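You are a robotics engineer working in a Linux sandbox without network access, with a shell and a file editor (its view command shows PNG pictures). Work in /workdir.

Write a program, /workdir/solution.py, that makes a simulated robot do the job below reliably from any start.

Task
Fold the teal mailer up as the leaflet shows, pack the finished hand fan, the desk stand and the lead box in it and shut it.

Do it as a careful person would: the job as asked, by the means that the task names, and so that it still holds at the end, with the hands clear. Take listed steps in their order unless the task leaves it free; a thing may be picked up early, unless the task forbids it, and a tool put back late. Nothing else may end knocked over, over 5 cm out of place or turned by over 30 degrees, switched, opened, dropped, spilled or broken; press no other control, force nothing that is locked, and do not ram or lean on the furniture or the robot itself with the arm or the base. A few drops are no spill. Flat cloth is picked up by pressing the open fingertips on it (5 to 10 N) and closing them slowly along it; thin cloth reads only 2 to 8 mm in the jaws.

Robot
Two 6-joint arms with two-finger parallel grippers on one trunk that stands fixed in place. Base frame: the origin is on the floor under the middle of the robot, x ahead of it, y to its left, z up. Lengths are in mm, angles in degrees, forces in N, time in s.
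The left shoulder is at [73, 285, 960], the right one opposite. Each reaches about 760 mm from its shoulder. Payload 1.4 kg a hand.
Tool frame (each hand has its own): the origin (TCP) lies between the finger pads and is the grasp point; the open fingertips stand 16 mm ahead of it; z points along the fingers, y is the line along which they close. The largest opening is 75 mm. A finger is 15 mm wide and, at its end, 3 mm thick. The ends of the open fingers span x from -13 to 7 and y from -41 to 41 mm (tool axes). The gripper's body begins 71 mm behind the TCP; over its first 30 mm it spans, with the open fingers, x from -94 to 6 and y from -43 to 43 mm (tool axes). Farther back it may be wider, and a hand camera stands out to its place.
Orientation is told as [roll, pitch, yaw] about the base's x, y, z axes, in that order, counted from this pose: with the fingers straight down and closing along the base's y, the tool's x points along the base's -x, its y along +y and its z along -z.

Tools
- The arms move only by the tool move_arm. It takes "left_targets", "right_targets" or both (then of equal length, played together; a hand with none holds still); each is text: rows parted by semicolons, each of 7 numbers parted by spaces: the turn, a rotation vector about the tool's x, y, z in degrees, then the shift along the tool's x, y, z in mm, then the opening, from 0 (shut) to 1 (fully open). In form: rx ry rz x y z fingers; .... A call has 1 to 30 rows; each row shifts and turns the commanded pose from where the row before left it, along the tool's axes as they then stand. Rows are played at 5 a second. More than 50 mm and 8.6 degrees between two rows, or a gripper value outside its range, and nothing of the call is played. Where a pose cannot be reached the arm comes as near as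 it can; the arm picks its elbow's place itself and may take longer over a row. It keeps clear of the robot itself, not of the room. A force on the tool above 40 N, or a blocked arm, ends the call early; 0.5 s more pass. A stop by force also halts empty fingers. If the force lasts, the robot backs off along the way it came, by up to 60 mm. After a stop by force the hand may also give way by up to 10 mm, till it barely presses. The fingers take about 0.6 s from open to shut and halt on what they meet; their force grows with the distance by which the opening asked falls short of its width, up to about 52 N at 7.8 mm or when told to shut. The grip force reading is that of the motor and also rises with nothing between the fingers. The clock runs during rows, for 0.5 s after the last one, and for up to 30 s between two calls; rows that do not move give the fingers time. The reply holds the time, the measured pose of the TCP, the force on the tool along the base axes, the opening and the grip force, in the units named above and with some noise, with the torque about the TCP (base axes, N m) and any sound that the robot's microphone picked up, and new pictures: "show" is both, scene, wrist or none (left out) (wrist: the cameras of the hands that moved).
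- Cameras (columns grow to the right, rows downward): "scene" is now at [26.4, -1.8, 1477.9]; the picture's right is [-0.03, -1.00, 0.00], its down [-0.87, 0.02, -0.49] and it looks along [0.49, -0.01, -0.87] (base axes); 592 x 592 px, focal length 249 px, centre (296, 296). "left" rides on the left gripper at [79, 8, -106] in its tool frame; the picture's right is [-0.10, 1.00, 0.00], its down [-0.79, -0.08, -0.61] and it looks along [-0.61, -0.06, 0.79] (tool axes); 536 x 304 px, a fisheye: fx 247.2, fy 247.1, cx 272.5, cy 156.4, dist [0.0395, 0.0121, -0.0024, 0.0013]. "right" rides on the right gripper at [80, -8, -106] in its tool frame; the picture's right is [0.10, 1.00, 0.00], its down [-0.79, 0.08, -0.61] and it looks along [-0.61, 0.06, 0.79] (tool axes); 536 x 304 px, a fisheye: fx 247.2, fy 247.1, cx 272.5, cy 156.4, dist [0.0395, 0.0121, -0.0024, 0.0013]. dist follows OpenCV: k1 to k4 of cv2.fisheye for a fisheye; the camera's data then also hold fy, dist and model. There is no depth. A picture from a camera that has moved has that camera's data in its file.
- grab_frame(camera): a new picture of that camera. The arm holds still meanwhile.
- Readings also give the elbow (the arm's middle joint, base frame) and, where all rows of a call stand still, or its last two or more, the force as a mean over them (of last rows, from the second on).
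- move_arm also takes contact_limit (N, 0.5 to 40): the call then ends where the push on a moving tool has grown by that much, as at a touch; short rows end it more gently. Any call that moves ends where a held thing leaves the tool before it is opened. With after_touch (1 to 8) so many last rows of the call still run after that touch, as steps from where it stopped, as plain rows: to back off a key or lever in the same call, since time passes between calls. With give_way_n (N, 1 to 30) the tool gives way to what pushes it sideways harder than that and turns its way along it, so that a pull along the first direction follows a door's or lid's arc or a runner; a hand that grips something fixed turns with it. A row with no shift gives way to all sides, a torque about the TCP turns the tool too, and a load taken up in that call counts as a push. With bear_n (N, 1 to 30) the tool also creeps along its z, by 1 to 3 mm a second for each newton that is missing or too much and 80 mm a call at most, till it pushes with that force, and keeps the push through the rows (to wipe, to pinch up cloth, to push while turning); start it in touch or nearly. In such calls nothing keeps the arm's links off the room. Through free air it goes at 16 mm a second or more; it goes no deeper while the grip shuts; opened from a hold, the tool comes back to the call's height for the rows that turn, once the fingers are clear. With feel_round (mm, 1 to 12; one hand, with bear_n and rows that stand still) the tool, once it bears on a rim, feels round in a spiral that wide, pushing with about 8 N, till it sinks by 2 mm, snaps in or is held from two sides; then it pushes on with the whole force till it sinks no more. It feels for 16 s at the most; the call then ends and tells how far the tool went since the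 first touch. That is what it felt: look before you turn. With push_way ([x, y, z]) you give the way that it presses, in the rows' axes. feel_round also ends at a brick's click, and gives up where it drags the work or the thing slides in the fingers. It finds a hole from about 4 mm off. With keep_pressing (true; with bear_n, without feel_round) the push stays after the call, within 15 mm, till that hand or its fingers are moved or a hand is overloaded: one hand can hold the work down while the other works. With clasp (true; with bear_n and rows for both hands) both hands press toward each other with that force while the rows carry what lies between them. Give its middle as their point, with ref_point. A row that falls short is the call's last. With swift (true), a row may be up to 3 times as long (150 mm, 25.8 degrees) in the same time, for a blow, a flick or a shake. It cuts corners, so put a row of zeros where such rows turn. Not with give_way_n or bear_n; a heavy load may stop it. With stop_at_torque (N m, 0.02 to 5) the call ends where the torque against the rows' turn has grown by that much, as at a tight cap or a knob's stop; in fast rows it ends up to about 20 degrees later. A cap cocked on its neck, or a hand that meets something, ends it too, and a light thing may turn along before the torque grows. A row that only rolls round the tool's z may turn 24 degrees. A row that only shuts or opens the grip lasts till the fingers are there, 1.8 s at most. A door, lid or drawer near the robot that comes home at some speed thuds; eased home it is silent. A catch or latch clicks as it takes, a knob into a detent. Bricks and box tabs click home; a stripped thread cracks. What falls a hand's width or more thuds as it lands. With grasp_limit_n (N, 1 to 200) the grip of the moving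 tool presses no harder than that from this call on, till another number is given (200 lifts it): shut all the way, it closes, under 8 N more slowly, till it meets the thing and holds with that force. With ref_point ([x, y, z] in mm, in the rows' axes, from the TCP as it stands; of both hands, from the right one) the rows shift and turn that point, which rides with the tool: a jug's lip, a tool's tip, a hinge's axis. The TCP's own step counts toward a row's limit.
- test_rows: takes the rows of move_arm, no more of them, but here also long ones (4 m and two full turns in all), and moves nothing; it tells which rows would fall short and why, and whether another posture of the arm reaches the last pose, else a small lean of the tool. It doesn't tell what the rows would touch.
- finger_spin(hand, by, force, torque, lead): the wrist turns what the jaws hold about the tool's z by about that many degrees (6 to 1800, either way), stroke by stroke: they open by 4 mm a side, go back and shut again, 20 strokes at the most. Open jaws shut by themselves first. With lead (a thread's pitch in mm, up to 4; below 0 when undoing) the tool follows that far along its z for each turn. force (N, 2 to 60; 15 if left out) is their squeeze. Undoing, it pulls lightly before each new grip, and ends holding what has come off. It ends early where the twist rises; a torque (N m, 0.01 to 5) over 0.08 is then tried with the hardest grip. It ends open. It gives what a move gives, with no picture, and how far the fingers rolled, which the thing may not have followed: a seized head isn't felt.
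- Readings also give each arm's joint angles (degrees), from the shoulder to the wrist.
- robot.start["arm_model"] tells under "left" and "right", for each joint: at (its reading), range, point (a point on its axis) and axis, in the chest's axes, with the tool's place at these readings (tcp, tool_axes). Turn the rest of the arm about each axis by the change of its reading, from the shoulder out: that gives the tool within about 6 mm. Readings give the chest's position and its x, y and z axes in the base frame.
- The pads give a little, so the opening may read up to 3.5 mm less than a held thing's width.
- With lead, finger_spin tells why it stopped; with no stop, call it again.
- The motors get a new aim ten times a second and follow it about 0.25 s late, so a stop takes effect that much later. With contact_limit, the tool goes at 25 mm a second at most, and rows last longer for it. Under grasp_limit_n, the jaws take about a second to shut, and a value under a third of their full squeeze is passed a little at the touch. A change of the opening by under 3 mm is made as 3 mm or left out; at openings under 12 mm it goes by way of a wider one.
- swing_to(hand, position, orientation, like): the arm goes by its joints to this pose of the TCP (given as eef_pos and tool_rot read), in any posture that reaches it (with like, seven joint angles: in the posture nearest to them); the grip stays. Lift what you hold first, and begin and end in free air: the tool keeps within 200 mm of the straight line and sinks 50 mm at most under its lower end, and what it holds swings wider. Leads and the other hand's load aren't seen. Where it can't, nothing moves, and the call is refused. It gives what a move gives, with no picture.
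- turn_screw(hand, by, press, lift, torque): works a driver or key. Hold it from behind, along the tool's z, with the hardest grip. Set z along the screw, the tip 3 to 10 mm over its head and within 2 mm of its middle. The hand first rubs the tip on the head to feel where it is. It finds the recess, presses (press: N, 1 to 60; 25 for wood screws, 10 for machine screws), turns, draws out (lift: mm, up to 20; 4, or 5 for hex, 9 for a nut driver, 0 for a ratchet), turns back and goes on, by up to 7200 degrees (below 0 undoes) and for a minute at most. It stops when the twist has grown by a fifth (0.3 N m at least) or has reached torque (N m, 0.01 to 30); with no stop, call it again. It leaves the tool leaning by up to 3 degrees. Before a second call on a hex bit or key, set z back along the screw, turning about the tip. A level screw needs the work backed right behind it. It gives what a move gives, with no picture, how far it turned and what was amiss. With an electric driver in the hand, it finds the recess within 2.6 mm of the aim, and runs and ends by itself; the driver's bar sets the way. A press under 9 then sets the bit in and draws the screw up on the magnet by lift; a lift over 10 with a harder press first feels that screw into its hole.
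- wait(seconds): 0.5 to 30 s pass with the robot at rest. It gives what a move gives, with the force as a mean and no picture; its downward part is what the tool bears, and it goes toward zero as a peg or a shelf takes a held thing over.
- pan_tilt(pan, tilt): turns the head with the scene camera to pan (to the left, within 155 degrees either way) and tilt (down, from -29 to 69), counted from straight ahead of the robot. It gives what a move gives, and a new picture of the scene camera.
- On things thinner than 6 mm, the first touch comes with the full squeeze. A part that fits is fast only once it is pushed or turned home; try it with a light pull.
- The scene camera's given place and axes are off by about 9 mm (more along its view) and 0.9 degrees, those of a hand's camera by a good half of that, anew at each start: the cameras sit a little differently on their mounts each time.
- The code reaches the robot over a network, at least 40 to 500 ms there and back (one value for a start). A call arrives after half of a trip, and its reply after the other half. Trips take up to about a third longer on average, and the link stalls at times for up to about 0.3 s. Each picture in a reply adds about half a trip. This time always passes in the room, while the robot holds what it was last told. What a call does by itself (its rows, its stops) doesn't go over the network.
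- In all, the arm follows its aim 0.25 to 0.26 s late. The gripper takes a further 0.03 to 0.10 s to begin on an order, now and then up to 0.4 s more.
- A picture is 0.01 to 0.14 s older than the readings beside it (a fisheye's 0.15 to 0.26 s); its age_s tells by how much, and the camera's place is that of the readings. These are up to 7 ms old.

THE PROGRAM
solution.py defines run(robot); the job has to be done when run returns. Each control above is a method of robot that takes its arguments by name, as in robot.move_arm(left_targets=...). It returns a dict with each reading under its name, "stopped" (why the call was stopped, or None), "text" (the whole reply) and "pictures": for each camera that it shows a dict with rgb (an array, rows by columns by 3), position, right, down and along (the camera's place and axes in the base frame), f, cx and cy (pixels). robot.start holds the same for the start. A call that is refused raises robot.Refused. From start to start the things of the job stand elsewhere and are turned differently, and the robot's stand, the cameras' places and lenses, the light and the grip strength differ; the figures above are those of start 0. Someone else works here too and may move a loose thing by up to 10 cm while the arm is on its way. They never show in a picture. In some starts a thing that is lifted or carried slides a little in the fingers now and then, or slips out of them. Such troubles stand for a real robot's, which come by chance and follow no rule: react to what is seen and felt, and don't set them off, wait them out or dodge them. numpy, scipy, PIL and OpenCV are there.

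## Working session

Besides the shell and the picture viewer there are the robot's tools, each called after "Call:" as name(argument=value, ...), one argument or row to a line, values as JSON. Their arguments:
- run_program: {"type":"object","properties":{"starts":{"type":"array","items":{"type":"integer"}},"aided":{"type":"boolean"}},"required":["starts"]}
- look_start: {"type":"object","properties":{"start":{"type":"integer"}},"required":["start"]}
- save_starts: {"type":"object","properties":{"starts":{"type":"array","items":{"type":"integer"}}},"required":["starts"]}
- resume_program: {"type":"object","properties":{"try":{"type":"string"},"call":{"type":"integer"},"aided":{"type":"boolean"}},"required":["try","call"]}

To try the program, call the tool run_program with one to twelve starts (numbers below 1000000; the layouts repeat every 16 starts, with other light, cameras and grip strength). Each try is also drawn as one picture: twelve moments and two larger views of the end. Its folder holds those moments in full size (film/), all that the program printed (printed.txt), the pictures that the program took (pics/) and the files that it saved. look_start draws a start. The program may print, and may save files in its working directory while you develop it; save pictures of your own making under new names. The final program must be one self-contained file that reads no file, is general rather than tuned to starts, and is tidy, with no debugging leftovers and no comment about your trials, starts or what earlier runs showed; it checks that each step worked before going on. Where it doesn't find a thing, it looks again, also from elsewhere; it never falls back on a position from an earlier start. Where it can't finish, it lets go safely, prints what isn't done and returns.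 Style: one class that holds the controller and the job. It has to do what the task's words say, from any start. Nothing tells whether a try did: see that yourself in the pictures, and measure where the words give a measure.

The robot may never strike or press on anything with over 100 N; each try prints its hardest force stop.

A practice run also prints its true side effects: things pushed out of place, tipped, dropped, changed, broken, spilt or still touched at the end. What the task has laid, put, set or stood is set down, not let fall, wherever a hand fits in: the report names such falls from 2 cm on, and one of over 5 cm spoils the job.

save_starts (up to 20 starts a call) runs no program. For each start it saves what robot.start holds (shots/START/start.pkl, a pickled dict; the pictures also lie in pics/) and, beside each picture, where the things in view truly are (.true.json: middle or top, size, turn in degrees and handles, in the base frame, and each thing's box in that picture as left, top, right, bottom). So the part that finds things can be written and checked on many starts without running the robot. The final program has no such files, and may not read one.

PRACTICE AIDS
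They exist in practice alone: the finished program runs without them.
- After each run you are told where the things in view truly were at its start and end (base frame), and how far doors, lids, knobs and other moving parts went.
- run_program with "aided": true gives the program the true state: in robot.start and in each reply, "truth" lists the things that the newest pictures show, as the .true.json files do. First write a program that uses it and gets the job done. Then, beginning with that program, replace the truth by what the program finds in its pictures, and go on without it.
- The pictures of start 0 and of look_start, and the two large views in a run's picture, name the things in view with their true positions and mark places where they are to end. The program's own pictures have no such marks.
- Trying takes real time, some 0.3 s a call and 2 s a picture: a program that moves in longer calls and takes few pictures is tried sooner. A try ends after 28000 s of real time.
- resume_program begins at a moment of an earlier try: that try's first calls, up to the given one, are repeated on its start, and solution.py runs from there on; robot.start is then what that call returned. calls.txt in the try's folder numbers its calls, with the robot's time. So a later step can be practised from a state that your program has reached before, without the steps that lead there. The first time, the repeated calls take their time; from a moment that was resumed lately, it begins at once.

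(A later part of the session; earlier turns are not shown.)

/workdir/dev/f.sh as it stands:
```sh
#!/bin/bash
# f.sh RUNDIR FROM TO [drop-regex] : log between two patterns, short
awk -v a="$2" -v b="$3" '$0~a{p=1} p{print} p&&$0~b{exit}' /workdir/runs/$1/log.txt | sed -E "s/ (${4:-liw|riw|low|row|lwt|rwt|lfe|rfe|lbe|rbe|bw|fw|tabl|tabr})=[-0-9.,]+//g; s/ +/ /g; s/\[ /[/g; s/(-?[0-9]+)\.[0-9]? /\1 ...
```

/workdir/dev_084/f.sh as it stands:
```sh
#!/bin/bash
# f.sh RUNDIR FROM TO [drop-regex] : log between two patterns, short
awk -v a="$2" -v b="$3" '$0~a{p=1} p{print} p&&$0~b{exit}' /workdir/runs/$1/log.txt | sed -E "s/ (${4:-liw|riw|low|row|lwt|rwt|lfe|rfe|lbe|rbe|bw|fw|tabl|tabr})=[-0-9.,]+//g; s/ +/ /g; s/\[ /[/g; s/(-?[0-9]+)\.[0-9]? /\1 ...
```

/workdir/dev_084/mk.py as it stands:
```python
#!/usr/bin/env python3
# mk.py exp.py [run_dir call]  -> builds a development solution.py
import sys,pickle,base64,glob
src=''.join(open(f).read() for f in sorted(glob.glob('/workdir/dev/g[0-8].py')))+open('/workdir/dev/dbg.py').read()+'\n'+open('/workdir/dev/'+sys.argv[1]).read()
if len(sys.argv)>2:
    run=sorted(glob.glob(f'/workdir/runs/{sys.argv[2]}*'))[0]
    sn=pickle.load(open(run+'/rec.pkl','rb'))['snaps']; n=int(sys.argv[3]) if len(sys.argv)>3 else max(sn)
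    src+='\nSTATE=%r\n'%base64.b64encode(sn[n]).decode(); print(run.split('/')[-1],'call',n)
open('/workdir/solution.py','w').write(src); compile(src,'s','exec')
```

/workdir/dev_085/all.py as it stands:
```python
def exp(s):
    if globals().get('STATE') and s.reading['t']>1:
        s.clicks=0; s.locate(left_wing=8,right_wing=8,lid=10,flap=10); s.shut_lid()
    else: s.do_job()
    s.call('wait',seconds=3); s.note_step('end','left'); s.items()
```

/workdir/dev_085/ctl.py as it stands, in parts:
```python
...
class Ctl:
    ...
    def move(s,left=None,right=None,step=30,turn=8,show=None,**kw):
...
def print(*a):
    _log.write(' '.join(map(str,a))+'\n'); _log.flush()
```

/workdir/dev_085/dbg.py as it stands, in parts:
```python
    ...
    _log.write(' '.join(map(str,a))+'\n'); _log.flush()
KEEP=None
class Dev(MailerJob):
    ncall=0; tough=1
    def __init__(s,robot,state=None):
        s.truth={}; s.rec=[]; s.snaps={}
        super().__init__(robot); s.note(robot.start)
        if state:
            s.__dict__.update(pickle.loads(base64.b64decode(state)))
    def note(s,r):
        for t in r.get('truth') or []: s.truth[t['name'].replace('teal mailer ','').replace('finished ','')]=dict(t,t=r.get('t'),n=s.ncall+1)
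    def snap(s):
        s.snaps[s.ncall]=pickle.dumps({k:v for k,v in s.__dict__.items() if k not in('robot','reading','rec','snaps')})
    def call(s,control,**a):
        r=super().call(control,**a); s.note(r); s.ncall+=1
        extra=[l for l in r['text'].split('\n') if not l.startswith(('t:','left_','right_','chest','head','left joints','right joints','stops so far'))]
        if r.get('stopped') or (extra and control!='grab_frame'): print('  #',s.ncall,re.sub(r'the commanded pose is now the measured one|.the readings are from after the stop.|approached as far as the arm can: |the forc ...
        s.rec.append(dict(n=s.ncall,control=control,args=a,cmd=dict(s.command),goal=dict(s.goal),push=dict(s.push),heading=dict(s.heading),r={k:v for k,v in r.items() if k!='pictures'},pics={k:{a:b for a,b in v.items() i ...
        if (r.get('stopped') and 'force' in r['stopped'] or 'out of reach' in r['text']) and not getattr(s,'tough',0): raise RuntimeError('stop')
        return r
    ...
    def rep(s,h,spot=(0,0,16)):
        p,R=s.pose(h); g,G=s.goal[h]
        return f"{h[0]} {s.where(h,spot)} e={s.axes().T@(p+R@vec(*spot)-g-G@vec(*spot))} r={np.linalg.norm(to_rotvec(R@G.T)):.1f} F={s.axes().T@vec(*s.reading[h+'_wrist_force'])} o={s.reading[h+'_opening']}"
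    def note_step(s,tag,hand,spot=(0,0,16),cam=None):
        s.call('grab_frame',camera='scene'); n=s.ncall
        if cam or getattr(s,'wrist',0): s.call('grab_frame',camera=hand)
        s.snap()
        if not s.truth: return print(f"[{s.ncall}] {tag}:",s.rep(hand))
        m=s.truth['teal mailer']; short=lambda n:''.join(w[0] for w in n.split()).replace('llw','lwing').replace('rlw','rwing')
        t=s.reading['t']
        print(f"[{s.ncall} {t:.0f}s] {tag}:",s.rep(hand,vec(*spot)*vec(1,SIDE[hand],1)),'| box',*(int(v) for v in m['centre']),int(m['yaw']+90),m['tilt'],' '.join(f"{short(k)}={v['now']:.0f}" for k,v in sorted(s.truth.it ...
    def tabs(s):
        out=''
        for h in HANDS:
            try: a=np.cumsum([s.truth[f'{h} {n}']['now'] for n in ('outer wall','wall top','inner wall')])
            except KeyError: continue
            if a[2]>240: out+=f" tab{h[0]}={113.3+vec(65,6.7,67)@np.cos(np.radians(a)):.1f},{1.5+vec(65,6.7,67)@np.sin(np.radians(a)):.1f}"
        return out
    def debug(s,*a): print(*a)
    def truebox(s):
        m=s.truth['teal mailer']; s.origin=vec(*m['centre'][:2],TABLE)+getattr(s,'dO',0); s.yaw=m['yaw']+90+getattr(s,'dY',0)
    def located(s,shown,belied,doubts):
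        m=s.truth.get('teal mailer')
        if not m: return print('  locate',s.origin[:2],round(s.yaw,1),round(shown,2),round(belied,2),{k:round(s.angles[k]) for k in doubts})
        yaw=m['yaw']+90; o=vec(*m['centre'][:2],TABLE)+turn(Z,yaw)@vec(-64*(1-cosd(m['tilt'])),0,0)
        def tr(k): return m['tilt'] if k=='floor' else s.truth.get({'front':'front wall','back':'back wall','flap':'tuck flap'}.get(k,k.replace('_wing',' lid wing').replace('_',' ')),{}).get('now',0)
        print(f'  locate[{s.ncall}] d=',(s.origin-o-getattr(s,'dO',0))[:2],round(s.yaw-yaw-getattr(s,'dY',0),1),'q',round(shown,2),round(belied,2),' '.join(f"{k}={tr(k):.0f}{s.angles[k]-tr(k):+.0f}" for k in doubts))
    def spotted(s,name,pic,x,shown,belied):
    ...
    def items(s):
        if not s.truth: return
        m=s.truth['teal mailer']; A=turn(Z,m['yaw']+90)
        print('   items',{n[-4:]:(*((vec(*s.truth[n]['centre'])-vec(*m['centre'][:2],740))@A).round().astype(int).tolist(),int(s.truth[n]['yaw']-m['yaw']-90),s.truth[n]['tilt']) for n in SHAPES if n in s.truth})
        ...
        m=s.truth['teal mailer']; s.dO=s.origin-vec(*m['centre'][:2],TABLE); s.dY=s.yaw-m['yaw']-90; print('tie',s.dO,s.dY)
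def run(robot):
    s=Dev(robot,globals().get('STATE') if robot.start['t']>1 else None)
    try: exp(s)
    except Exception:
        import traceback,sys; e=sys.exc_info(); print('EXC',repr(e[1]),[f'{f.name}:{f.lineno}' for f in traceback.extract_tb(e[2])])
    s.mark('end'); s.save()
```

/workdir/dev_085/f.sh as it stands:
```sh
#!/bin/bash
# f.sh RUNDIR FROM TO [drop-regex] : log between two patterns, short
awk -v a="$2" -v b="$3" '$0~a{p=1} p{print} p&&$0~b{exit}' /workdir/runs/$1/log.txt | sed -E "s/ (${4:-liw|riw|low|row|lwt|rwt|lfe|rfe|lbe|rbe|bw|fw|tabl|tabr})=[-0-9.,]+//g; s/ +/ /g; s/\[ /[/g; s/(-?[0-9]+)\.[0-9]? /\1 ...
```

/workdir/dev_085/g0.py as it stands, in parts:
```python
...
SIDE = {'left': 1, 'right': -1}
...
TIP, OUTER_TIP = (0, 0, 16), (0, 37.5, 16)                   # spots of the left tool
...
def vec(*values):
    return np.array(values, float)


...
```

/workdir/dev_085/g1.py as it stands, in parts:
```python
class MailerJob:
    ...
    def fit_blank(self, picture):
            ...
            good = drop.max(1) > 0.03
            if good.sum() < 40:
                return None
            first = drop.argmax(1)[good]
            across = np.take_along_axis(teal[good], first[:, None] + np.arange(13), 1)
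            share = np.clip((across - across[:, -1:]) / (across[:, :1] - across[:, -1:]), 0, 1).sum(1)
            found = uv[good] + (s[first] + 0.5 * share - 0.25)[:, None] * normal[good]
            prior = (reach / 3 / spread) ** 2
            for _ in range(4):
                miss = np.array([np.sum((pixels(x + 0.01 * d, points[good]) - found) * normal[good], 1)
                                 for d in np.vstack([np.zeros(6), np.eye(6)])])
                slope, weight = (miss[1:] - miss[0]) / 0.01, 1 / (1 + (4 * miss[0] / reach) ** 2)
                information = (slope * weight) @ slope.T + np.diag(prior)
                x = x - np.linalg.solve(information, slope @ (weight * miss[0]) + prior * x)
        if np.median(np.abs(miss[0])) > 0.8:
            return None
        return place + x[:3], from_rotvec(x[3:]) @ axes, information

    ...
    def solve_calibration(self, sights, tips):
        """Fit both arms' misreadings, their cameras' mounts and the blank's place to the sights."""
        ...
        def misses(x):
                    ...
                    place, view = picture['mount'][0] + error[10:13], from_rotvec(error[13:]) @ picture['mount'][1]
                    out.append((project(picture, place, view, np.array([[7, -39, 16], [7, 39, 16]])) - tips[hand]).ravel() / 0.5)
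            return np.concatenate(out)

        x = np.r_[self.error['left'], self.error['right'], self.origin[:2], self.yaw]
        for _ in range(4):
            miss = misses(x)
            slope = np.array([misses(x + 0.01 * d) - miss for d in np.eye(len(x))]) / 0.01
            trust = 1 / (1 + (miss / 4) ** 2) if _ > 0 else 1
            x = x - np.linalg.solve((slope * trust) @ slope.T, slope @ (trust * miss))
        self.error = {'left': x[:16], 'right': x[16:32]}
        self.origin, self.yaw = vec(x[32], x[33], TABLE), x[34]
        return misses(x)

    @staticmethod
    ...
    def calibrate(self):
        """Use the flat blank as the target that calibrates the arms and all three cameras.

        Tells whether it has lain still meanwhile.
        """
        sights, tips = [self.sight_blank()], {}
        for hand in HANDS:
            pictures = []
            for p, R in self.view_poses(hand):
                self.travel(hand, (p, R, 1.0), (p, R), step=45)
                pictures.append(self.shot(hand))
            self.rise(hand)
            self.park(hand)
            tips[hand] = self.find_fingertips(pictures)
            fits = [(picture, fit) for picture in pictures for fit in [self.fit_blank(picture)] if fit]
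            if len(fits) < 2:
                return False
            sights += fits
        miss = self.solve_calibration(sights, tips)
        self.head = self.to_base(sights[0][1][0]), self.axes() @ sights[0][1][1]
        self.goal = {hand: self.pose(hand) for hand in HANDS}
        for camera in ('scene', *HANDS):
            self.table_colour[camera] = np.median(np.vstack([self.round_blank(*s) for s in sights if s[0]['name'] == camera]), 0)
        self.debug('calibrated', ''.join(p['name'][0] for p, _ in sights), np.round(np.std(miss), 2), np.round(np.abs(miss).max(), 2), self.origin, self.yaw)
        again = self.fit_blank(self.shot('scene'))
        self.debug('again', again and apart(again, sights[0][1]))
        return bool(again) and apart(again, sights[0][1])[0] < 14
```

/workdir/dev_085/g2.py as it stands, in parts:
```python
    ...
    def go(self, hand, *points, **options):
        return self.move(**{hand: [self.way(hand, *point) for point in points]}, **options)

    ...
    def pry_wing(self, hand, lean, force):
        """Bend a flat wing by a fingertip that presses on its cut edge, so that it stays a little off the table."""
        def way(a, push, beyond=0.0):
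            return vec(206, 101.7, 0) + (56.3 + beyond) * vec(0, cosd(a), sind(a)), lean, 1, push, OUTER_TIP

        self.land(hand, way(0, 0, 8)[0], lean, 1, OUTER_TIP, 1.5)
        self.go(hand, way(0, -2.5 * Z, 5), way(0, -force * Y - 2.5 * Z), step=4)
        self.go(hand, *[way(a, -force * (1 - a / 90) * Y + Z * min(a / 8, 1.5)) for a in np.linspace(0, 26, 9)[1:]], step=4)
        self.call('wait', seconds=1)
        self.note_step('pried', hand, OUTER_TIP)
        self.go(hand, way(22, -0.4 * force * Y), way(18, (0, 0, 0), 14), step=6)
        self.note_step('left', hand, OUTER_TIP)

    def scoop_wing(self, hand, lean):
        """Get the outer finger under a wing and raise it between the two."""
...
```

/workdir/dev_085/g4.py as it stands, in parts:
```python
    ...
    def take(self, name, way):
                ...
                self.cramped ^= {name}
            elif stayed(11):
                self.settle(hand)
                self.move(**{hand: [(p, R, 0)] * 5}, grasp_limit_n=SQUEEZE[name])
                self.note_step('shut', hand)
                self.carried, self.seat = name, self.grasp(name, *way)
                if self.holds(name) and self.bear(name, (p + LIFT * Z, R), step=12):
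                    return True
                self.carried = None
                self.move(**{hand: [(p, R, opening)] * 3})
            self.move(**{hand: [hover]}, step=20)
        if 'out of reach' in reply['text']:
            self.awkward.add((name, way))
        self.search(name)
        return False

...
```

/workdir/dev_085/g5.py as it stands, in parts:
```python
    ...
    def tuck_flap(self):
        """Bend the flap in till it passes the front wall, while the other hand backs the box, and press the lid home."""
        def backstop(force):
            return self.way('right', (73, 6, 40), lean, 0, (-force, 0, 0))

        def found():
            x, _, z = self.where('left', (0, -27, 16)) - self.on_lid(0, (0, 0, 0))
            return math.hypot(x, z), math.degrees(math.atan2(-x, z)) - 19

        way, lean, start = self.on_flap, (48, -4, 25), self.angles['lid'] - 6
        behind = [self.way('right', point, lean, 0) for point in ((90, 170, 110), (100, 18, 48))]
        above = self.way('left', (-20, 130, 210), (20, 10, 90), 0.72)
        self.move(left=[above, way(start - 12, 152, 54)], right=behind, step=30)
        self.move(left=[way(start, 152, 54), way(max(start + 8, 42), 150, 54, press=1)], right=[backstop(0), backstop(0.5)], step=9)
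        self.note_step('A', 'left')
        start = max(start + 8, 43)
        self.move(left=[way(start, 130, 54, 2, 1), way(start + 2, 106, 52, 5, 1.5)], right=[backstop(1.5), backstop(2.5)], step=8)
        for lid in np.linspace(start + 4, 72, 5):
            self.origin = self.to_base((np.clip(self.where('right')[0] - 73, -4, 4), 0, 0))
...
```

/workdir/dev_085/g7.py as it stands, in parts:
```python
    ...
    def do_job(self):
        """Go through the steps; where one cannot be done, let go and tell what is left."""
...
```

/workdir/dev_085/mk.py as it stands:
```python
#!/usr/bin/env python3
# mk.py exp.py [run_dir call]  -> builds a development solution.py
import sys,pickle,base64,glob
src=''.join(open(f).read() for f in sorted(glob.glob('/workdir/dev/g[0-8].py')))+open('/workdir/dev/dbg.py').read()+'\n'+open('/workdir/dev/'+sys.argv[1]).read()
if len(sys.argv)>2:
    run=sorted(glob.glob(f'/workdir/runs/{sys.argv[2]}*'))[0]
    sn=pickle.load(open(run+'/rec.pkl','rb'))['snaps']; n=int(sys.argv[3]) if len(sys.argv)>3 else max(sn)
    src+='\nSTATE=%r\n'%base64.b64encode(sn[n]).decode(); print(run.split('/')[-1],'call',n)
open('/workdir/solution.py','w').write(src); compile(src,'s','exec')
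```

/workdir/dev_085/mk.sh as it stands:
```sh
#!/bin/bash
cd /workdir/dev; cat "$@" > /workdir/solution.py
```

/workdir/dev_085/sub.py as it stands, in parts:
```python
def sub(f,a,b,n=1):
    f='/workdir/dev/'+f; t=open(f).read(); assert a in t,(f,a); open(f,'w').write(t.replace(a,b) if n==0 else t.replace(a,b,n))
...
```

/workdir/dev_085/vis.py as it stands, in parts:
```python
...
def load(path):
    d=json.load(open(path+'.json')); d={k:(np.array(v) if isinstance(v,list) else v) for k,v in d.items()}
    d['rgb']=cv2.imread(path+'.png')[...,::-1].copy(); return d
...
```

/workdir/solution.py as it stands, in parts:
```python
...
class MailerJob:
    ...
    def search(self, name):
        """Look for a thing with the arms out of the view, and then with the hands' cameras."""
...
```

```bash
cd /workdir; ls runs/085_start0; cat runs/085_start0/printed.txt | head; grep -h "stopped" runs/085*/log.txt | cut -c1-160; W=200 dev/f.sh 085_start0 "MARK cleared" "wing again" | head -40
```

```text
calls.txt
film
film.png
log.txt
pics
printed.txt
rec.pkl
solution.py
  # 132 stopped in row 2 (left hand):  at 40 N ; 
  # 269 stopped in row 7 (left hand): the held thing left the tool; 
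  # 135 stopped in row 2 (right hand):  at 40 N ; 
  # 273 stopped in row 7 (right hand): the held thing left the tool; 
  # 339 stopped in row 7 (right hand): the held thing left the tool; 
  # 271 stopped in row 7 (left hand): the held thing left the tool; 
  # 336 stopped in row 7 (right hand): the held thing left the tool; 
  # 394 stopped in row 4 (right hand): the held thing left the tool; 
  # 395 stopped in row 4 (right hand):  at 40 N ; 
  # 293 stopped in row 7 (right hand): the held thing left the tool; 
  # 294 stopped in row 1 (right hand): the held thing left the tool; 
  # 257 stopped in row 7 (right hand): the held thing left the tool; 
  # 280 stopped in row 7 (right hand): the held thing left the tool; 
== MARK cleared call 103 t 149.5
 locate[105] d= [-2 0] 0 q 0.95 0.04 
carried [395 -54 -2]
carried [386 -43 -2]
 locate[113] d= [-1 -0] 0 q 0.94 0.03 
[114 166s] slid: l [-14 208 110] e=[4 -1 0] F=[0 0 -0] o=0 | box 393 -52 -2 0 
== MARK prepare call 114 t 166.1
 locate[116] d= [-1 -0] 0 q 0.95 0.03 
[128 191s] pried: l [216 145 34] e=[10 -6 9] F=[0 6 -0] o=75 | box 393 -53 -2 0 lwing=28 
[130 194s] left: l [211 163 22] e=[5 -5 1 ] F=[-2 0 -0] o=75 | box 393 -53 -2 0 lwing=11 
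 # 132 stopped in row 2 (left hand): at 40 N ; 
[137 207s] scooped: l [202 142 31] e=[-3 11 -0] F=[-6 5 0] o=30 | box 393 -53 -2 0 lwing=35 
[141 212s] pinch: l [204 129 35] e=[-2 14 13] F=[-5 7 8] o=4 | box 396 -50 -3 0 lwing=49 
 locate[144] d= [-1 -0] 0 q 0.94 0.05 
[151 234s] bw 64: l [120 130 139] e=[5 8 4] F=[2 2 2] o=4 | box 394 -62 759 -2 7 lwing=34 l=20 
 locate[154] d= [-2 -0] 0 q 0.92 0.04 back=13+3 lid=7-4 left_wing=30+3
[158 245s] wing again: l [191 111 62] e=[1 -1 10] F=[-5 -1 1] o=2 | box 412 -61 -7 0 lwing=30 l=15 
```

```bash
cd /workdir; cat > dev/t8.py <<'E'
import sys,glob,pickle
exec(''.join(open(f).read() for f in sorted(glob.glob('/workdir/dev/g[0-8].py'))))
np.set_printoptions(precision=1,suppress=True,linewidth=200)
run,a,b,hand=sys.argv[1],int(sys.argv[2]),int(sys.argv[3]),sys.argv[4]
for x in pickle.load(open(f'/workdir/runs/{run}/rec.pkl','rb'))['rec']:
    if a<=x['n']<=b:
        r=x['r']; print(x['n'],x['control'],r['t'],r.get(hand+'_eef_pos'),r.get(hand+'_tool_rot'),'F',r.get(hand+'_wrist_force'),'o',r.get(hand+'_opening'),'cmd',x['cmd'][hand][0],'goal',x['goal'][hand][0],r.get('stopped'))
        if len(sys.argv)>5: print('    ',x['args'])
E
python3 dev/t8.py 085_start0 127 135 left 1 | cut -c1-330; python3 dev/t8.py 085_start13 131 137 right | cut -c1-250
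```

```text
127 wait 191.2 [604.9, 59.5, 789.3] [-19.0, -20.7, 5.6] F [0.4, 6.7, -0.2] o 75.0 cmd [587.6  13.6 806.5] goal [597.5  61.7 790. ] None
     {'seconds': 1}Traceback (most recent call last):
  File "/workdir/dev/t8.py", line 7, in <module>
    r=x['r']; print(x['n'],x['control'],r['t'],r.get(hand+'_eef_pos'),r.get(hand+'_tool_rot'),'F',r.get(hand+'_wrist_force'),'o',r.get(hand+'_opening'),'cmd',x['cmd'][hand][0],'goal',x['goal'][hand][0],r.get('stopped'))
                                        ~^^^^^
KeyError: 't'
Traceback (most recent call last):
  File "/workdir/dev/t8.py", line 7, in <module>
    r=x['r']; print(x['n'],x['control'],r['t'],r.get(hand+'_eef_pos'),r.get(hand+'_tool_rot'),'F',r.get(hand+'_wrist_force'),'o',r.get(hand+'_opening'),'cmd',x['cmd'][hand][0],'goal',x['goal'][hand][0],r.get('stopped'))
                                        ~^^^^^
KeyError: 't'
```

```bash
cd /workdir; sed -i "s/r\['t'\]/r.get('t')/" dev/t8.py; python3 dev/t8.py 085_start0 129 135 left 1 | cut -c1-330; python3 dev/t8.py 085_start13 131 137 right | cut -c1-250;  W=200 dev/f.sh 085_start13 "MARK prepare" "pinch" | head -20
```

```text
129 move_arm 193.7 [600.6, 78.9, 777.8] [-19.0, -17.2, 4.0] F [-2.8, 0.8, -0.3] o 75.0 cmd [590.6  87.2 765.4] goal [598.   77.9 787.1] None
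     {'left_targets': '-0.024 -2.405 0.804 -7.961 9.121 8.521 1.000; -1.119 -0.188 0.173 -2.253 9.328 -1.527 1.000; -1.145 -0.111 0.162 -1.742 9.656 -1.016 1.000; -0.115 -0.191 1.204 -4.348 9.680 -4.788 1.000; -0.089 0.240 -0.170 -0.207 6.297 -1.568 1.000; -0.792 -0.045 -0.169 -1.004 8.313 -1.396 1.000; -0.870 -0.072 -0.167 -1.0
130 grab_frame None None None F None o None cmd [590.6  87.2 765.4] goal [598.   77.9 787.1] None
     {'camera': 'scene'}
131 move_arm 195.7 [601.5, 106.4, 774.4] [-16.9, -17.8, 4.0] F [-1.2, -0.2, -1.8] o 32.9 cmd [612.3 105.8 789.5] goal [598.6  97.6 786.8] None
     {'left_targets': '0.125 -6.048 1.040 -27.876 11.441 -22.038 0.400'}
132 move_arm 197.2 [595.3, 102.3, 756.4] [-17.7, -15.5, 5.5] F [-2.6, 1.3, 2.5] o 29.8 cmd [612.3 105.8 789.5] goal [598.6  97.6 769.8] stopped in row 2 (left hand): the force on the tool passed its limit at 40 N (the readings are from after the stop); the commanded pose is now the measured one
     {'left_targets': '0.506 5.744 -3.637 30.910 0.241 22.792 0.400; 0.600 -1.553 0.367 -0.258 3.922 18.054 0.400'}
133 move_arm 198.4 [594.6, 102.4, 756.7] [-17.7, -15.5, 5.5] F [0.1, 0.0, 0.5] o 29.9 cmd [595.3 102.3 756.4] goal [592.3 101.8 766.2] None
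     {'right_targets': '-1.643 3.860 1.043 30.592 13.464 27.984 0.000; -1.910 3.300 1.261 22.805 11.025 12.590 0.000; -1.438 2.483 0.917 16.780 8.040 9.718 0.000'}
134 move_arm 200.2 [598.4, 100.3, 762.2] [-17.8, -16.7, 4.2] F [2.5, 0.1, 4.7] o 29.9 cmd [602.5  94.3 754.5] goal [598.6  97.6 758.8] None
     {'left_targets': '-1.504 3.310 0.371 14.299 7.446 8.583 0.400; -0.025 0.390 0.392 1.042 -0.632 3.216 0.400; -0.023 0.390 0.394 1.025 -0.630 3.224 0.400; -0.036 0.370 0.328 0.732 0.007 3.116 0.400; 3.057 -6.592 1.538 -22.719 -12.667 -14.129 0.400'}
135 move_arm 202.2 [594.8, 97.8, 754.7] [-15.9, -15.1, 5.5] F [-4.5, 8.5, 8.7] o 30.3 cmd [577.4  61.8 733.2] goal [598.3  86.6 758.8] None
     {'left_targets': '-2.916 5.230 -3.789 27.223 10.446 16.365 0.400; -0.963 -0.147 -0.013 0.512 0.441 1.987 0.400; 0.681 -0.025 0.220 0.963 -6.763 0.350 0.400; 0.757 0.011 0.223 1.086 -6.985 0.357 0.400; 0.951 0.098 0.226 1.360 -7.546 0.325 0.400; 0.952 0.107 0.230 1.405 -7.543 0.381 0.400; 0.952 0.116 0.233 1.450 -7.540 0.436
131 grab_frame None None None F None o None cmd [570.9  60.9 822.8] goal [588.9   8.8 790.1] None
132 move_arm 205.9 [595.7, -2.0, 791.2] [23.2, -22.9, -0.9] F [3.3, 2.7, -0.4] o 74.6 cmd [599.1  -5.6 800.1] goal [590.6  -7.4 787.2] None
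133 grab_frame None None None F None o None cmd [599.1  -5.6 800.1] goal [590.6  -7.4 787.2] None
134 move_arm 208.8 [588.2, -33.8, 780.0] [18.3, -18.8, -0.2] F [1.7, 0.7, 0.1] o 41.6 cmd [585.3 -38.5 770. ] goal [592.7 -26.9 786.8] None
135 move_arm 210.3 [588.5, -29.2, 759.9] [19.5, -18.8, -1.2] F [-2.4, -0.2, 2.2] o 32.3 cmd [585.3 -38.5 770. ] goal [592.7 -26.9 769.8] stopped in row 2 (right hand): the force on the tool passed its limit at 40 N (the readings are from after the st
136 move_arm 211.7 [589.8, -28.7, 761.6] [19.6, -19.1, -1.2] F [-1.3, 0.4, 0.2] o 32.6 cmd [588.5 -29.2 759.9] goal [592.7 -26.9 769.8] None
137 move_arm 213.3 [589.2, -24.8, 758.5] [20.0, -19.2, -1.4] F [-3.4, -2.4, 3.0] o 29.5 cmd [573.4 -27.3 735.1] goal [592.7 -26.9 758.8] None
== MARK prepare call 117 t 176.8
 locate[119] d= [2 -0] 0 q 0.94 0.04 
[131 203s] pried: r [191 -95 35] e=[-14 56 10] F=[-1 0 -1] o=74 | box 374 108 6 0 rwing=3 
[133 206s] left: r [211 -162 23] e=[5 5 2 ] F=[3 2 -0] o=74 | box 374 108 6 0 rwing=3 
 # 135 stopped in row 2 (right hand): at 40 N ; 
[140 220s] scooped: r [208 -147 31] e=[2 -16 -0] F=[-7 -6 0 ] o=29 | box 375 108 6 0 rwing=36 
[143 224s] pinch: r [207 -122 30] e=[1 -8 7] F=[-3 -5 3] o=2 | box 376 106 6 0 rwing=58 
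```

```bash
cd /workdir; cat dev/sub.py; cat > /tmp/e.py <<'E'
exec(open('/workdir/dev/sub.py').read())
sub('g2.py',"""        self.note_step('left', hand, OUTER_TIP)
""","""        self.note_step('left', hand, OUTER_TIP)
        self.go(hand, ((206, 170, 58), lean, 1, (0, 0, 0), OUTER_TIP))
""")
sub('g4.py',"""                self.carried = None
                self.move(**{hand: [(p, R, opening)] * 3})
""","""                self.carried = None
                if self.reading[hand + '_opening'] > 15:
                    self.move(**{hand: [(p, R)]}, step=8, contact_limit=6)
                self.move(**{hand: [(*self.goal[hand], opening)] * 3})
""")
sub('g5.py',"""        way, lean, start = self.on_flap, (48, -4, 25), self.angles['lid'] - 6
""","""        way, start = self.on_flap, self.angles['lid'] - 6
        lean = (54, -9, 25) if self.far - self.origin[0] > 270 else (48, -4, 25)
""")
sub('dbg.py',"""        for t in r.get('truth') or []:""","""        for t in (r.get('truth') or []) if r.get('pictures') else []:""")
sub('dbg.py',"""        s.call('grab_frame',camera='scene'); n=s.ncall
        if cam or getattr(s,'wrist',0): s.call('grab_frame',camera=hand)
        s.snap()
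        if not s.truth: return print(f"[{s.ncall}] {tag}:",s.rep(hand))
""","""        if ACTIVE or tag=='end':
            s.call('grab_frame',camera='scene'); n=s.ncall
            if cam or getattr(s,'wrist',0): s.call('grab_frame',camera=hand)
        s.snap()
        if not s.truth or not (ACTIVE or tag=='end'): return print(f"[{s.ncall}] {tag}:",s.rep(hand,vec(*spot)*vec(1,SIDE[hand],1)))
""")
sub('dbg.py',"KEEP=None","ACTIVE=0")
sub('dbg.py',"""' '.join(f"{k}={tr(k):.0f}{s.angles[k]-tr(k):+.0f}" for k in doubts))""","""' '.join(f"{k}={tr(k):.0f}{s.angles[k]-tr(k):+.0f}" for k in doubts),*(() if ACTIVE else ('| box',*(int(v) for v in m['centre']),int(yaw),m['tilt'],' '.join(f"{''.join(w[0] for w in k.split()).replace('llw','lwing').replace('rlw','rwing')}={v['now']:.0f}" for k,v in sorted(s.truth.items()) if 'now' in v and v.get('n',0)>=s.ncall-2 and abs(v['now'])>=2),s.tabs())))""")
E
python3 /tmp/e.py; sed -i 's/\bFailed\b/RuntimeError/g' dev/g[0-8].py; grep -n "class RuntimeError" -A3 dev/g0.py; grep -n "RuntimeError" dev/g7.py dev/dbg.py dev/mock.py
```

```text
def sub(f,a,b,n=1):
    f='/workdir/dev/'+f; t=open(f).read(); assert a in t,(f,a); open(f,'w').write(t.replace(a,b) if n==0 else t.replace(a,b,n))
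def cut(f,a,b,new):
    f='/workdir/dev/'+f; t=open(f).read(); i=t.index(a); j=t.index(b,i+1) if b else len(t); open(f,'w').write(t[:i]+new+t[j:])
56:class RuntimeError(Exception):
57-    """A step of the job could not be done."""
58-
59-
dev/g7.py:9:            raise RuntimeError('the cameras could not be calibrated on the mailer')
dev/g7.py:40:            raise RuntimeError('the box does not stand as it should')
dev/g7.py:61:        raise RuntimeError('the wings do not go into the box')
dev/g7.py:88:        except (RuntimeError, self.robot.Refused) as trouble:
dev/g7.py:90:            with contextlib.suppress(RuntimeError, self.robot.Refused):
dev/g7.py:92:        with contextlib.suppress(RuntimeError, self.robot.Refused):
dev/dbg.py:23:        if (r.get('stopped') and 'force' in r['stopped'] or 'out of reach' in r['text']) and not getattr(s,'tough',0): raise RuntimeError('stop')
```

```bash
cd /workdir; cat > /tmp/e.py <<'E'
exec(open('/workdir/dev/sub.py').read())
sub('g0.py','''class RuntimeError(Exception):
    """A step of the job could not be done."""


''','')
sub('g7.py',"        except (RuntimeError, self.robot.Refused) as trouble:\n","        except Exception as trouble:\n            self.traced(trouble)\n")
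sub('g7.py',"contextlib.suppress(RuntimeError, self.robot.Refused)","contextlib.suppress(RuntimeError, self.robot.Refused)",0)
sub('dbg.py',"    def debug(s,*a): print(*a)\n","""    def debug(s,*a): print(*a)
    def traced(s,e):
        import traceback; print('EXC' if type(e)!=RuntimeError else 'at',repr(e),[f'{f.name}:{f.lineno}' for f in traceback.extract_tb(e.__traceback__)])
""")
sub('g1.py',"        miss = self.solve_calibration(sights, tips)\n","        self.solve_calibration(sights, tips)\n")
sub('g1.py',"np.round(np.std(miss), 2), np.round(np.abs(miss).max(), 2), ","")
sub('g1.py',"        return misses(x)\n","")
sub('g1.py',"""        for _ in range(4):
            miss = misses(x)
""","""        for stage in range(4):
            miss = misses(x)
""")
sub('g1.py',"if _ > 0 else 1","if stage else 1")
E
python3 /tmp/e.py
cat > dev/final.py <<'E'
#!/usr/bin/env python3
# builds the clean solution.py (or the file named) from dev/g*.py
import glob,re,ast,sys,builtins
src=''.join(open(f).read() for f in sorted(glob.glob('/workdir/dev/g[0-8].py')))
hook=re.compile(r'\s*self\.(note_step|two|items|mark|debug|located|spotted|seated|traced)\(')
lines=[l for l in src.split('\n') if not hook.match(l)]
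src='\n'.join(lines).rstrip('\n')+'\n\n\ndef run(robot):\n    MailerJob(robot).do_job()\n'
src=re.sub(r'([^\n])\n(    (?:def |@staticmethod))',lambda m:m.group(0) if re.search(r'(@staticmethod|:|""")$',src[:m.start()+1].rsplit('\n',1)[-1]) and True else m.group(1)+'\n\n'+m.group(2),src)
tree=ast.parse(src)
open(sys.argv[1] if len(sys.argv)>1 else '/workdir/solution.py','w').write(src)
# unused names
attrs={n.attr for n in ast.walk(tree) if isinstance(n,ast.Attribute) and isinstance(n.ctx,ast.Load)}
names={n.id for n in ast.walk(tree) if isinstance(n,ast.Name) and isinstance(n.ctx,ast.Load)}
cls=[n for n in tree.body if isinstance(n,ast.ClassDef)][0]
methods={f.name for f in cls.body if isinstance(f,ast.FunctionDef)}
stored={n.attr for n in ast.walk(tree) if isinstance(n,ast.Attribute) and isinstance(n.ctx,ast.Store)}
print('unused methods',methods-attrs-{'__init__'},'unused attrs',stored-attrs)
print('unknown self.',{n.attr for n in ast.walk(tree) if isinstance(n,ast.Attribute) and isinstance(n.value,ast.Name) and n.value.id=='self'}-methods-stored)
top={n.name for n in tree.body if isinstance(n,(ast.FunctionDef,ast.ClassDef))}|{t.id for n in tree.body if isinstance(n,ast.Assign) for t in ast.walk(n) if isinstance(t,ast.Name) and isinstance(t.ctx,ast.Store)}|{(a.asname or a.name) for n in tree.body if isinstance(n,(ast.Import,ast.ImportFrom)) for a in n.names}
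print('unused top',top-names-{'run'})
for f in [n for n in tree.body if isinstance(n,ast.FunctionDef)]+[n for n in cls.body if isinstance(n,ast.FunctionDef)]:
    st={n.id for n in ast.walk(f) if isinstance(n,ast.Name) and isinstance(n.ctx,ast.Store)}|{a.arg for n in ast.walk(f) if isinstance(n,ast.arguments) for a in n.args+n.kwonlyargs+[x for x in (n.vararg,n.kwarg) if x]}|{n.name for n in ast.walk(f) if isinstance(n,(ast.FunctionDef,ast.ExceptHandler)) and n is not f and n.name}
    ld={n.id for n in ast.walk(f) if isinstance(n,ast.Name) and isinstance(n.ctx,ast.Load)}
    if st-ld-{'_','self'}: print(f.name,'unused',st-ld-{'_','self'})
    if ld-st-top-set(dir(builtins)): print(f.name,'UNDEFINED',ld-st-top-set(dir(builtins)))
print(len(src.split('\n')),'lines; longest',sorted(map(len,src.split('\n')))[-5:],'over 120:',sum(len(l)>120 for l in src.split('\n')))
E
python3 dev/final.py /tmp/clean.py; cat dev/mock.py | head -70
```

```text
unused methods set() unused attrs set()
unknown self. set()
unused top set()
1780 lines; longest [136, 143, 144, 145, 149] over 120: 38
# kinematic dry run: python errors, reach margins, clearance from lid while packing
exec(open('/workdir/dev/sim.py').read())
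class Robot:
    class Refused(Exception): pass
    def __init__(r):
        r.pose={h:(vec(240,430*SIDE[h],960),DOWN) for h in HANDS}; r.o={h:75 for h in HANDS}; r.t=0; r.card={h:2.1 for h in HANDS}; r.watch=None; r.start=r.reply()
    def reply(r,text=''):
        d=dict(t=r.t,text=text,stopped=None,pictures={})
        for h in HANDS:
            p,R=r.pose[h]; d[h+'_eef_pos']=p; d[h+'_tool_rot']=Rotation.from_matrix(R@DOWN).as_euler('xyz',degrees=True)
            d[h+'_opening']=max(r.o[h],r.card[h]); d[h+'_grasp_force']=50; q=inverse(h,p,R); d[h+'_joint angles']=np.insert(q if q is not None else np.zeros(6),2,0)
        return d
    def move_arm(r,grasp_limit_n=None,contact_limit=None,**a):
        for h in HANDS:
            if h+'_targets' in a:
                rows=[np.array(x.split(),float) for x in a[h+'_targets'].split(';')]; assert len(rows)<=30
                for w in rows:
                    assert np.linalg.norm(w[:3])<=8.6 and np.linalg.norm(w[3:6])<=50 and 0<=w[6]<=1,w
                    p,R=r.pose[h]; r.pose[h]=p+R@w[3:6],R@from_rotvec(w[:3]); r.o[h]=75*w[6]
        r.t+=.5+.2*len(rows); return r.reply('click click' if grasp_limit_n==13 else '')
    def wait(r,seconds): r.t+=seconds; return r.reply()
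class M(MailerJob):
    worst={}
    def aim(s,h,p,R,o,push):
        import inspect
        f=[x.function for x in inspect.stack(0)[1:7] if x.function not in('move','go','both','steer','<listcomp>','<dictcomp>','travel','bear','pinch','settle')][0]
        w=s.worst.setdefault(f,[99,999,(999,)]); w[0]=min(w[0],slack(h,p,R)); w[1]=min(w[1],off_trunk(p,R))
        if f in('lay','leave_side_wall','hold_side_wall','look_from_side'):
            a=s.angles; A=dict(fw=90,bw=90,low=90,lwt=90,liw=90,row=90,rwt=90,riw=90,lid=a.get('lid',0),tf=a.get('flap',0),llw=a.get('left_wing',0),rlw=a.get('right_wing',0))
            Q={k:v@s.axes().T+s.origin for k,v in panels(A).items() if k in('lid','tf','llw','rlw')+(('fw',) if s.carried==FAN else ())}
            w[2]=min(w[2],(*gap(parts(h,p,R,max(o,s.robot.card[h]/75)),Q),s.to_box(p).round().tolist()))
        s.goalpose=p,R
        return super().aim(h,p,R,o,push*0)
    def note_step(s,*a,**k): pass
    two=mark=items=debug=note_step
    def shot(s,*a): return None
    def look_at_seat(s,n): return 0
    def refit(s,*a): return True
    def locate(s,pic=None,**d):
        if d.get("back")==15: s.angles.update(back=88,lid=1)
        return True
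    def roll_side_wall(s,h): s.robot.card[h]=8.5; super().roll_side_wall(h)
    def take(s,n,w): s.robot.card[TAKER[n]]=WIDTH[n]; return super().take(n,w)
    def shut(s): s.robot.card=dict(left=2.1,right=2.1); super().shut()
for first,y,x in (("right",45,375),):
    s=M(Robot()); M.worst={}; s.first=first; s.work=vec(385,y,TABLE); s.origin=vec(x,y,TABLE); s.far=700
    s.places={FAN:(vec(520,380,TABLE),turn(Z,-90)),STAND:(vec(500,-330,TABLE),turn(Z,90)),LEAD_BOX:(vec(590,y-190,TABLE),turn(Z,50))}
    for f in (s.fold_walls,s.fold_sides,s.pack_things,s.shut): f()
    print(first,y,x,round(s.robot.t),{k:(round(v[0]),round(v[1]),*(v[2] if v[2][0]<25 else ())) for k,v in s.worst.items() if v[0]<7 or v[1]<10 or v[2][0]<25})
s.carried=FAN; s.let_go_of_all()
```

```bash
cd /workdir; python3 dev/mock.py 2>&1 | tail -5 | cut -c1-600; python3 dev/mk.py all.py
```

```text
right 45 375 485 {'lift_lid': (-9, 219), 'bend_back_wall': (-1, 35), 'leave_side_wall': (31, 14, 2.4, 'm5', 'tf', [-30.0, 112.0, 53.0]), 'lay': (19, 136, 0.0, 'f-root', 'fw', [-17.0, -2.0, 26.0]), 'fold_flap': (7, 194), 'tuck_wings': (2, 173), 'tuck_flap': (-99, 213)}
```

Call:
run_program(
  starts=[16,17,18,19,20,21,22,23,25,26,27,28],
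  aided=true,
)

```text
start 16: the program ran to its end; ended at 759 s after 432 calls; force stops 1, the hardest at 40 N; side effects: none; picture: runs/086_start16/film.png
truly, at the start (base frame, mm): teal mailer middle [402.0, -107.0, 741.0], turned -88.0 degrees; finished hand fan middle [641.0, 224.0, 762.0], turned 95.0 degrees; teal mailer inside top [406.0, -107.0, 743.0], turned -88.0 degrees; desk stand middle [478.0, -407.0, 753.0], turned -51.0 degrees; lead box middle [575.0, -397.0, 751.0], turned 175.0 degrees; teal mailer left front ear middle [303.0, 29.0, 741.0], turned to -0.0 degrees (shut 90.0, open 0.0); teal mailer left outer wall middle [398.0, 39.0, 741.0], turned to 0.0 degrees (shut 90.0, open 0.0); teal mailer left wall top middle [397.0, 75.0, 741.0], turned to 0.0 degrees (shut 90.0, open 0.0); teal mailer front wall middle [306.0, -109.0, 741.0], turned to 0.0 degrees (shut 90.0, open 0.0); teal mailer left inner wall middle [396.0, 110.0, 741.0], turned to 0.0 degrees (shut 90.0, open 0.0); folded orange t-shirt middle [510.0, -624.0, 769.0], turned -89.0 degrees; folded orange t-shirt middle [516.0, -632.0, 749.0], turned -91.0 degrees; teal mailer left back ear middle [493.0, 35.0, 741.0], turned to 0.0 degrees (shut 90.0, open 0.0); teal mailer back wall middle [499.0, -104.0, 741.0], turned to -0.0 degrees (shut 90.0, open 0.0); teal mailer right front ear middle [311.0, -248.0, 741.0], turned to -0.0 degrees (shut 90.0, open 0.0); teal mailer right inner wall middle [408.0, -324.0, 741.0], turned to 0.0 degrees (shut 90.0, open 0.0)
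truly, at the end (base frame, mm): black charging lead middle [429.0, 513.0, 742.0]; teal mailer right wall top middle [414.0, -132.0, 807.0], turned to 80.0 degrees (shut 90.0, open 0.0); folded orange t-shirt middle [510.0, -624.0, 769.0], turned -89.0 degrees; teal mailer right outer wall middle [414.0, -135.0, 774.0], turned to 89.7 degrees (shut 90.0, open 0.0); teal mailer right inner wall middle [414.0, -128.0, 776.0], turned to 99.2 degrees (shut 90.0, open 0.0); folded orange t-shirt middle [516.0, -632.0, 749.0], turned -91.0 degrees; narrow black plug middle [551.0, 488.0, 745.0], turned -90.0 degrees; wide black plug middle [552.0, 536.0, 745.0], turned -90.0 degrees; teal mailer left wall top middle [401.0, 88.0, 807.0], turned to 82.1 degrees (shut 90.0, open 0.0); teal mailer left outer wall middle [401.0, 92.0, 774.0], turned to 89.6 degrees (shut 90.0, open 0.0); teal mailer left inner wall middle [401.0, 85.0, 775.0], turned to 97.2 degrees (shut 90.0, open 0.0); narrow yellow plug middle [551.0, 623.0, 745.0], turned -90.0 degrees
truly, parts that move: teal mailer left front ear turns from 90 (shut) to 0 (open) degrees: -0 at the start, -0 to 169.1 on the way, 89.6 at the end; teal mailer left outer wall turns from 90 (shut) to 0 (open) degrees: 0 at the start, -0.2 to 90.6 on the way, 89.6 at the end; teal mailer left wall top turns from 90 (shut) to 0 (open) degrees: 0 at the start, 0 to 83.6 on the way, 82.1 at the end; teal mailer front wall turns from 90 (shut) to 0 (open) degrees: 0 at the start, 0 to 108.3 on the way, 89.2 at the end; teal mailer left inner wall turns from 90 (shut) to 0 (open) degrees: 0 at the start, 0 to 113 on the way, 97.2 at the end; teal mailer left back ear turns from 90 (shut) to 0 (open) degrees: 0 at the start, -27.1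 to 144 on the way, 89.6 at the end; teal mailer back wall turns from 90 (shut) to 0 (open) degrees: -0 at the start, -0 to 92.1 on the way, 90.9 at the end; teal mailer right front ear turns from 90 (shut) to 0 (open) degrees: -0 at the start, -0 to 89.6 on the way, 89.6 at the end

start 17: the program ran to its end; ended at 1078 s after 505 calls; force stops 0; side effects: none; picture: runs/086_start17/film.png
truly, at the start (base frame, mm): teal mailer middle [417.0, -3.0, 741.0], turned -65.0 degrees; finished hand fan middle [507.0, 413.0, 762.0], turned 165.0 degrees; teal mailer inside top [420.0, -1.0, 743.0], turned -65.0 degrees; desk stand middle [375.0, -258.0, 753.0], turned -84.0 degrees; lead box middle [651.0, -118.0, 751.0], turned 3.0 degrees; teal mailer left inner wall middle [324.0, 194.0, 741.0], turned to 0.0 degrees (shut 90.0, open 0.0); teal mailer left wall top middle [339.0, 162.0, 741.0], turned to 0.0 degrees (shut 90.0, open 0.0); teal mailer left outer wall middle [355.0, 129.0, 741.0], turned to 0.0 degrees (shut 90.0, open 0.0); teal mailer front wall middle [330.0, -44.0, 741.0], turned to 0.0 degrees (shut 90.0, open 0.0); teal mailer right front ear middle [389.0, -169.0, 741.0], turned to -0.0 degrees (shut 90.0, open 0.0); teal mailer left back ear middle [444.0, 163.0, 741.0], turned to 0.0 degrees (shut 90.0, open 0.0); teal mailer left front ear middle [272.0, 82.0, 741.0], turned to -0.0 degrees (shut 90.0, open 0.0); teal mailer right outer wall middle [479.0, -135.0, 741.0], turned to 0.0 degrees (shut 90.0, open 0.0); teal mailer right wall top middle [494.0, -167.0, 741.0], turned to 0.0 degrees (shut 90.0, open 0.0); teal mailer left lid wing middle [537.0, 193.0, 741.0], turned to 0.0 degrees (shut 90.0, open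 0.0); teal mailer right inner wall middle [509.0, -199.0, 741.0], turned to 0.0 degrees (shut 90.0, open 0.0)
truly, at the end (base frame, mm): folded orange t-shirt middle [457.0, -484.0, 769.0], turned -90.0 degrees; folded orange t-shirt middle [465.0, -486.0, 749.0], turned -92.0 degrees; black charging lead middle [379.0, 663.0, 742.0]; teal mailer right wall top middle [417.0, -131.0, 807.0], turned to 81.2 degrees (shut 90.0, open 0.0); teal mailer right outer wall middle [417.0, -135.0, 774.0], turned to 89.6 degrees (shut 90.0, open 0.0); teal mailer right inner wall middle [417.0, -128.0, 776.0], turned to 98.1 degrees (shut 90.0, open 0.0); narrow black plug middle [501.0, 638.0, 745.0], turned -90.0 degrees; teal mailer left wall top middle [405.0, 89.0, 807.0], turned to 83.6 degrees (shut 90.0, open 0.0); teal mailer left outer wall middle [405.0, 92.0, 774.0], turned to 89.6 degrees (shut 90.0, open 0.0); teal mailer left inner wall middle [405.0, 85.0, 775.0], turned to 95.7 degrees (shut 90.0, open 0.0); wide black plug middle [502.0, 686.0, 745.0], turned -90.0 degrees
truly, parts that move: teal mailer left inner wall turns from 90 (shut) to 0 (open) degrees: 0 at the start, 0 to 102.8 on the way, 95.7 at the end; teal mailer left wall top turns from 90 (shut) to 0 (open) degrees: 0 at the start, 0 to 83.7 on the way, 83.6 at the end; teal mailer left outer wall turns from 90 (shut) to 0 (open) degrees: 0 at the start, -0.1 to 89.6 on the way, 89.6 at the end; teal mailer front wall turns from 90 (shut) to 0 (open) degrees: 0 at the start, 0 to 107.5 on the way, 89.2 at the end; teal mailer right front ear turns from 90 (shut) to 0 (open) degrees: -0 at the start, -0 to 168.7 on the way, 89.6 at the end; teal mailer left back ear turns from 90 (shut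) to 0 (open) degrees: 0 at the start, -40.1 to 161.8 on the way, 89.6 at the end; teal mailer left front ear turns from 90 (shut) to 0 (open) degrees: -0 at the start, -0 to 3 on the way, 1.2 at the end; teal mailer right outer wall turns from 90 (shut) to 0 (open) degrees: 0 at the start, 0 to 90.4 on the way, 89.6 at the end

start 18: the program ran to its end; ended at 838 s after 460 calls; force stops 0; side effects: none; picture: runs/086_start18/film.png
truly, at the start (base frame, mm): teal mailer middle [329.0, -9.0, 741.0], turned -69.0 degrees; finished hand fan middle [342.0, 334.0, 762.0], turned -59.0 degrees; teal mailer inside top [333.0, -7.0, 743.0], turned -69.0 degrees; desk stand middle [599.0, -308.0, 753.0], turned -109.0 degrees; lead box middle [393.0, -351.0, 751.0], turned -92.0 degrees; teal mailer left outer wall middle [277.0, 128.0, 741.0], turned to 0.0 degrees (shut 90.0, open 0.0); teal mailer left front ear middle [191.0, 87.0, 741.0], turned to -0.0 degrees (shut 90.0, open 0.0); teal mailer front wall middle [240.0, -43.0, 741.0], turned to 0.0 degrees (shut 90.0, open 0.0); teal mailer left wall top middle [264.0, 161.0, 741.0], turned to 0.0 degrees (shut 90.0, open 0.0); teal mailer right front ear middle [290.0, -172.0, 741.0], turned to -0.0 degrees (shut 90.0, open 0.0); teal mailer left back ear middle [369.0, 155.0, 741.0], turned to 0.0 degrees (shut 90.0, open 0.0); teal mailer left inner wall middle [251.0, 194.0, 741.0], turned to 0.0 degrees (shut 90.0, open 0.0); teal mailer back wall middle [420.0, 26.0, 741.0], turned to -0.0 degrees (shut 90.0, open 0.0); teal mailer right outer wall middle [382.0, -145.0, 741.0], turned to 0.0 degrees (shut 90.0, open 0.0); teal mailer right wall top middle [395.0, -178.0,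 741.0], turned to 0.0 degrees (shut 90.0, open 0.0); teal mailer right inner wall middle [408.0, -211.0, 741.0], turned to 0.0 degrees (shut 90.0, open 0.0)
truly, at the end (base frame, mm): black charging lead middle [279.0, 563.0, 742.0]; folded orange t-shirt middle [360.0, -574.0, 769.0], turned -89.0 degrees; folded orange t-shirt middle [366.0, -582.0, 749.0], turned -91.0 degrees; narrow black plug middle [401.0, 538.0, 745.0], turned -90.0 degrees; wide black plug middle [402.0, 586.0, 745.0], turned -90.0 degrees; teal mailer right wall top middle [423.0, -140.0, 807.0], turned to 79.6 degrees (shut 90.0, open 0.0); pink and blue fan jig middle [549.0, 543.0, 770.0], turned -90.0 degrees; teal mailer right outer wall middle [423.0, -143.0, 774.0], turned to 89.7 degrees (shut 90.0, open 0.0); teal mailer right inner wall middle [423.0, -136.0, 776.0], turned to 99.6 degrees (shut 90.0, open 0.0); teal mailer left wall top middle [410.0, 80.0, 807.0], turned to 87.0 degrees (shut 90.0, open 0.0); teal mailer left outer wall middle [410.0, 83.0, 774.0], turned to 89.6 degrees (shut 90.0, open 0.0); teal mailer left inner wall middle [411.0, 76.0, 775.0], turned to 92.4 degrees (shut 90.0, open 0.0)
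truly, parts that move: teal mailer left outer wall turns from 90 (shut) to 0 (open) degrees: 0 at the start, -0.1 to 90.5 on the way, 89.6 at the end; teal mailer left front ear turns from 90 (shut) to 0 (open) degrees: -0 at the start, -0 to 172 on the way, 89.6 at the end; teal mailer front wall turns from 90 (shut) to 0 (open) degrees: 0 at the start, 0 to 108.3 on the way, 89.2 at the end; teal mailer left wall top turns from 90 (shut) to 0 (open) degrees: 0 at the start, 0 to 90.2 on the way, 87 at the end; teal mailer right front ear turns from 90 (shut) to 0 (open) degrees: -0 at the start, -0 to 166.7 on the way, 89.6 at the end; teal mailer left back ear turns from 90 (shut) to 0 (open) degrees: 0 at the start, -41.3 to 145.9 on the way, 89.6 at the end; teal mailer left inner wall turns from 90 (shut) to 0 (open) degrees: 0 at the start, 0 to 112.3 on the way, 92.4 at the end; teal mailer back wall turns from 90 (shut) to 0 (open) degrees: -0 at the start, -0 to 92.1 on the way, 91 at the end

start 19: the program ran to its end; ended at 805 s after 461 calls; force stops 0; side effects: none; picture: runs/086_start19/film.png
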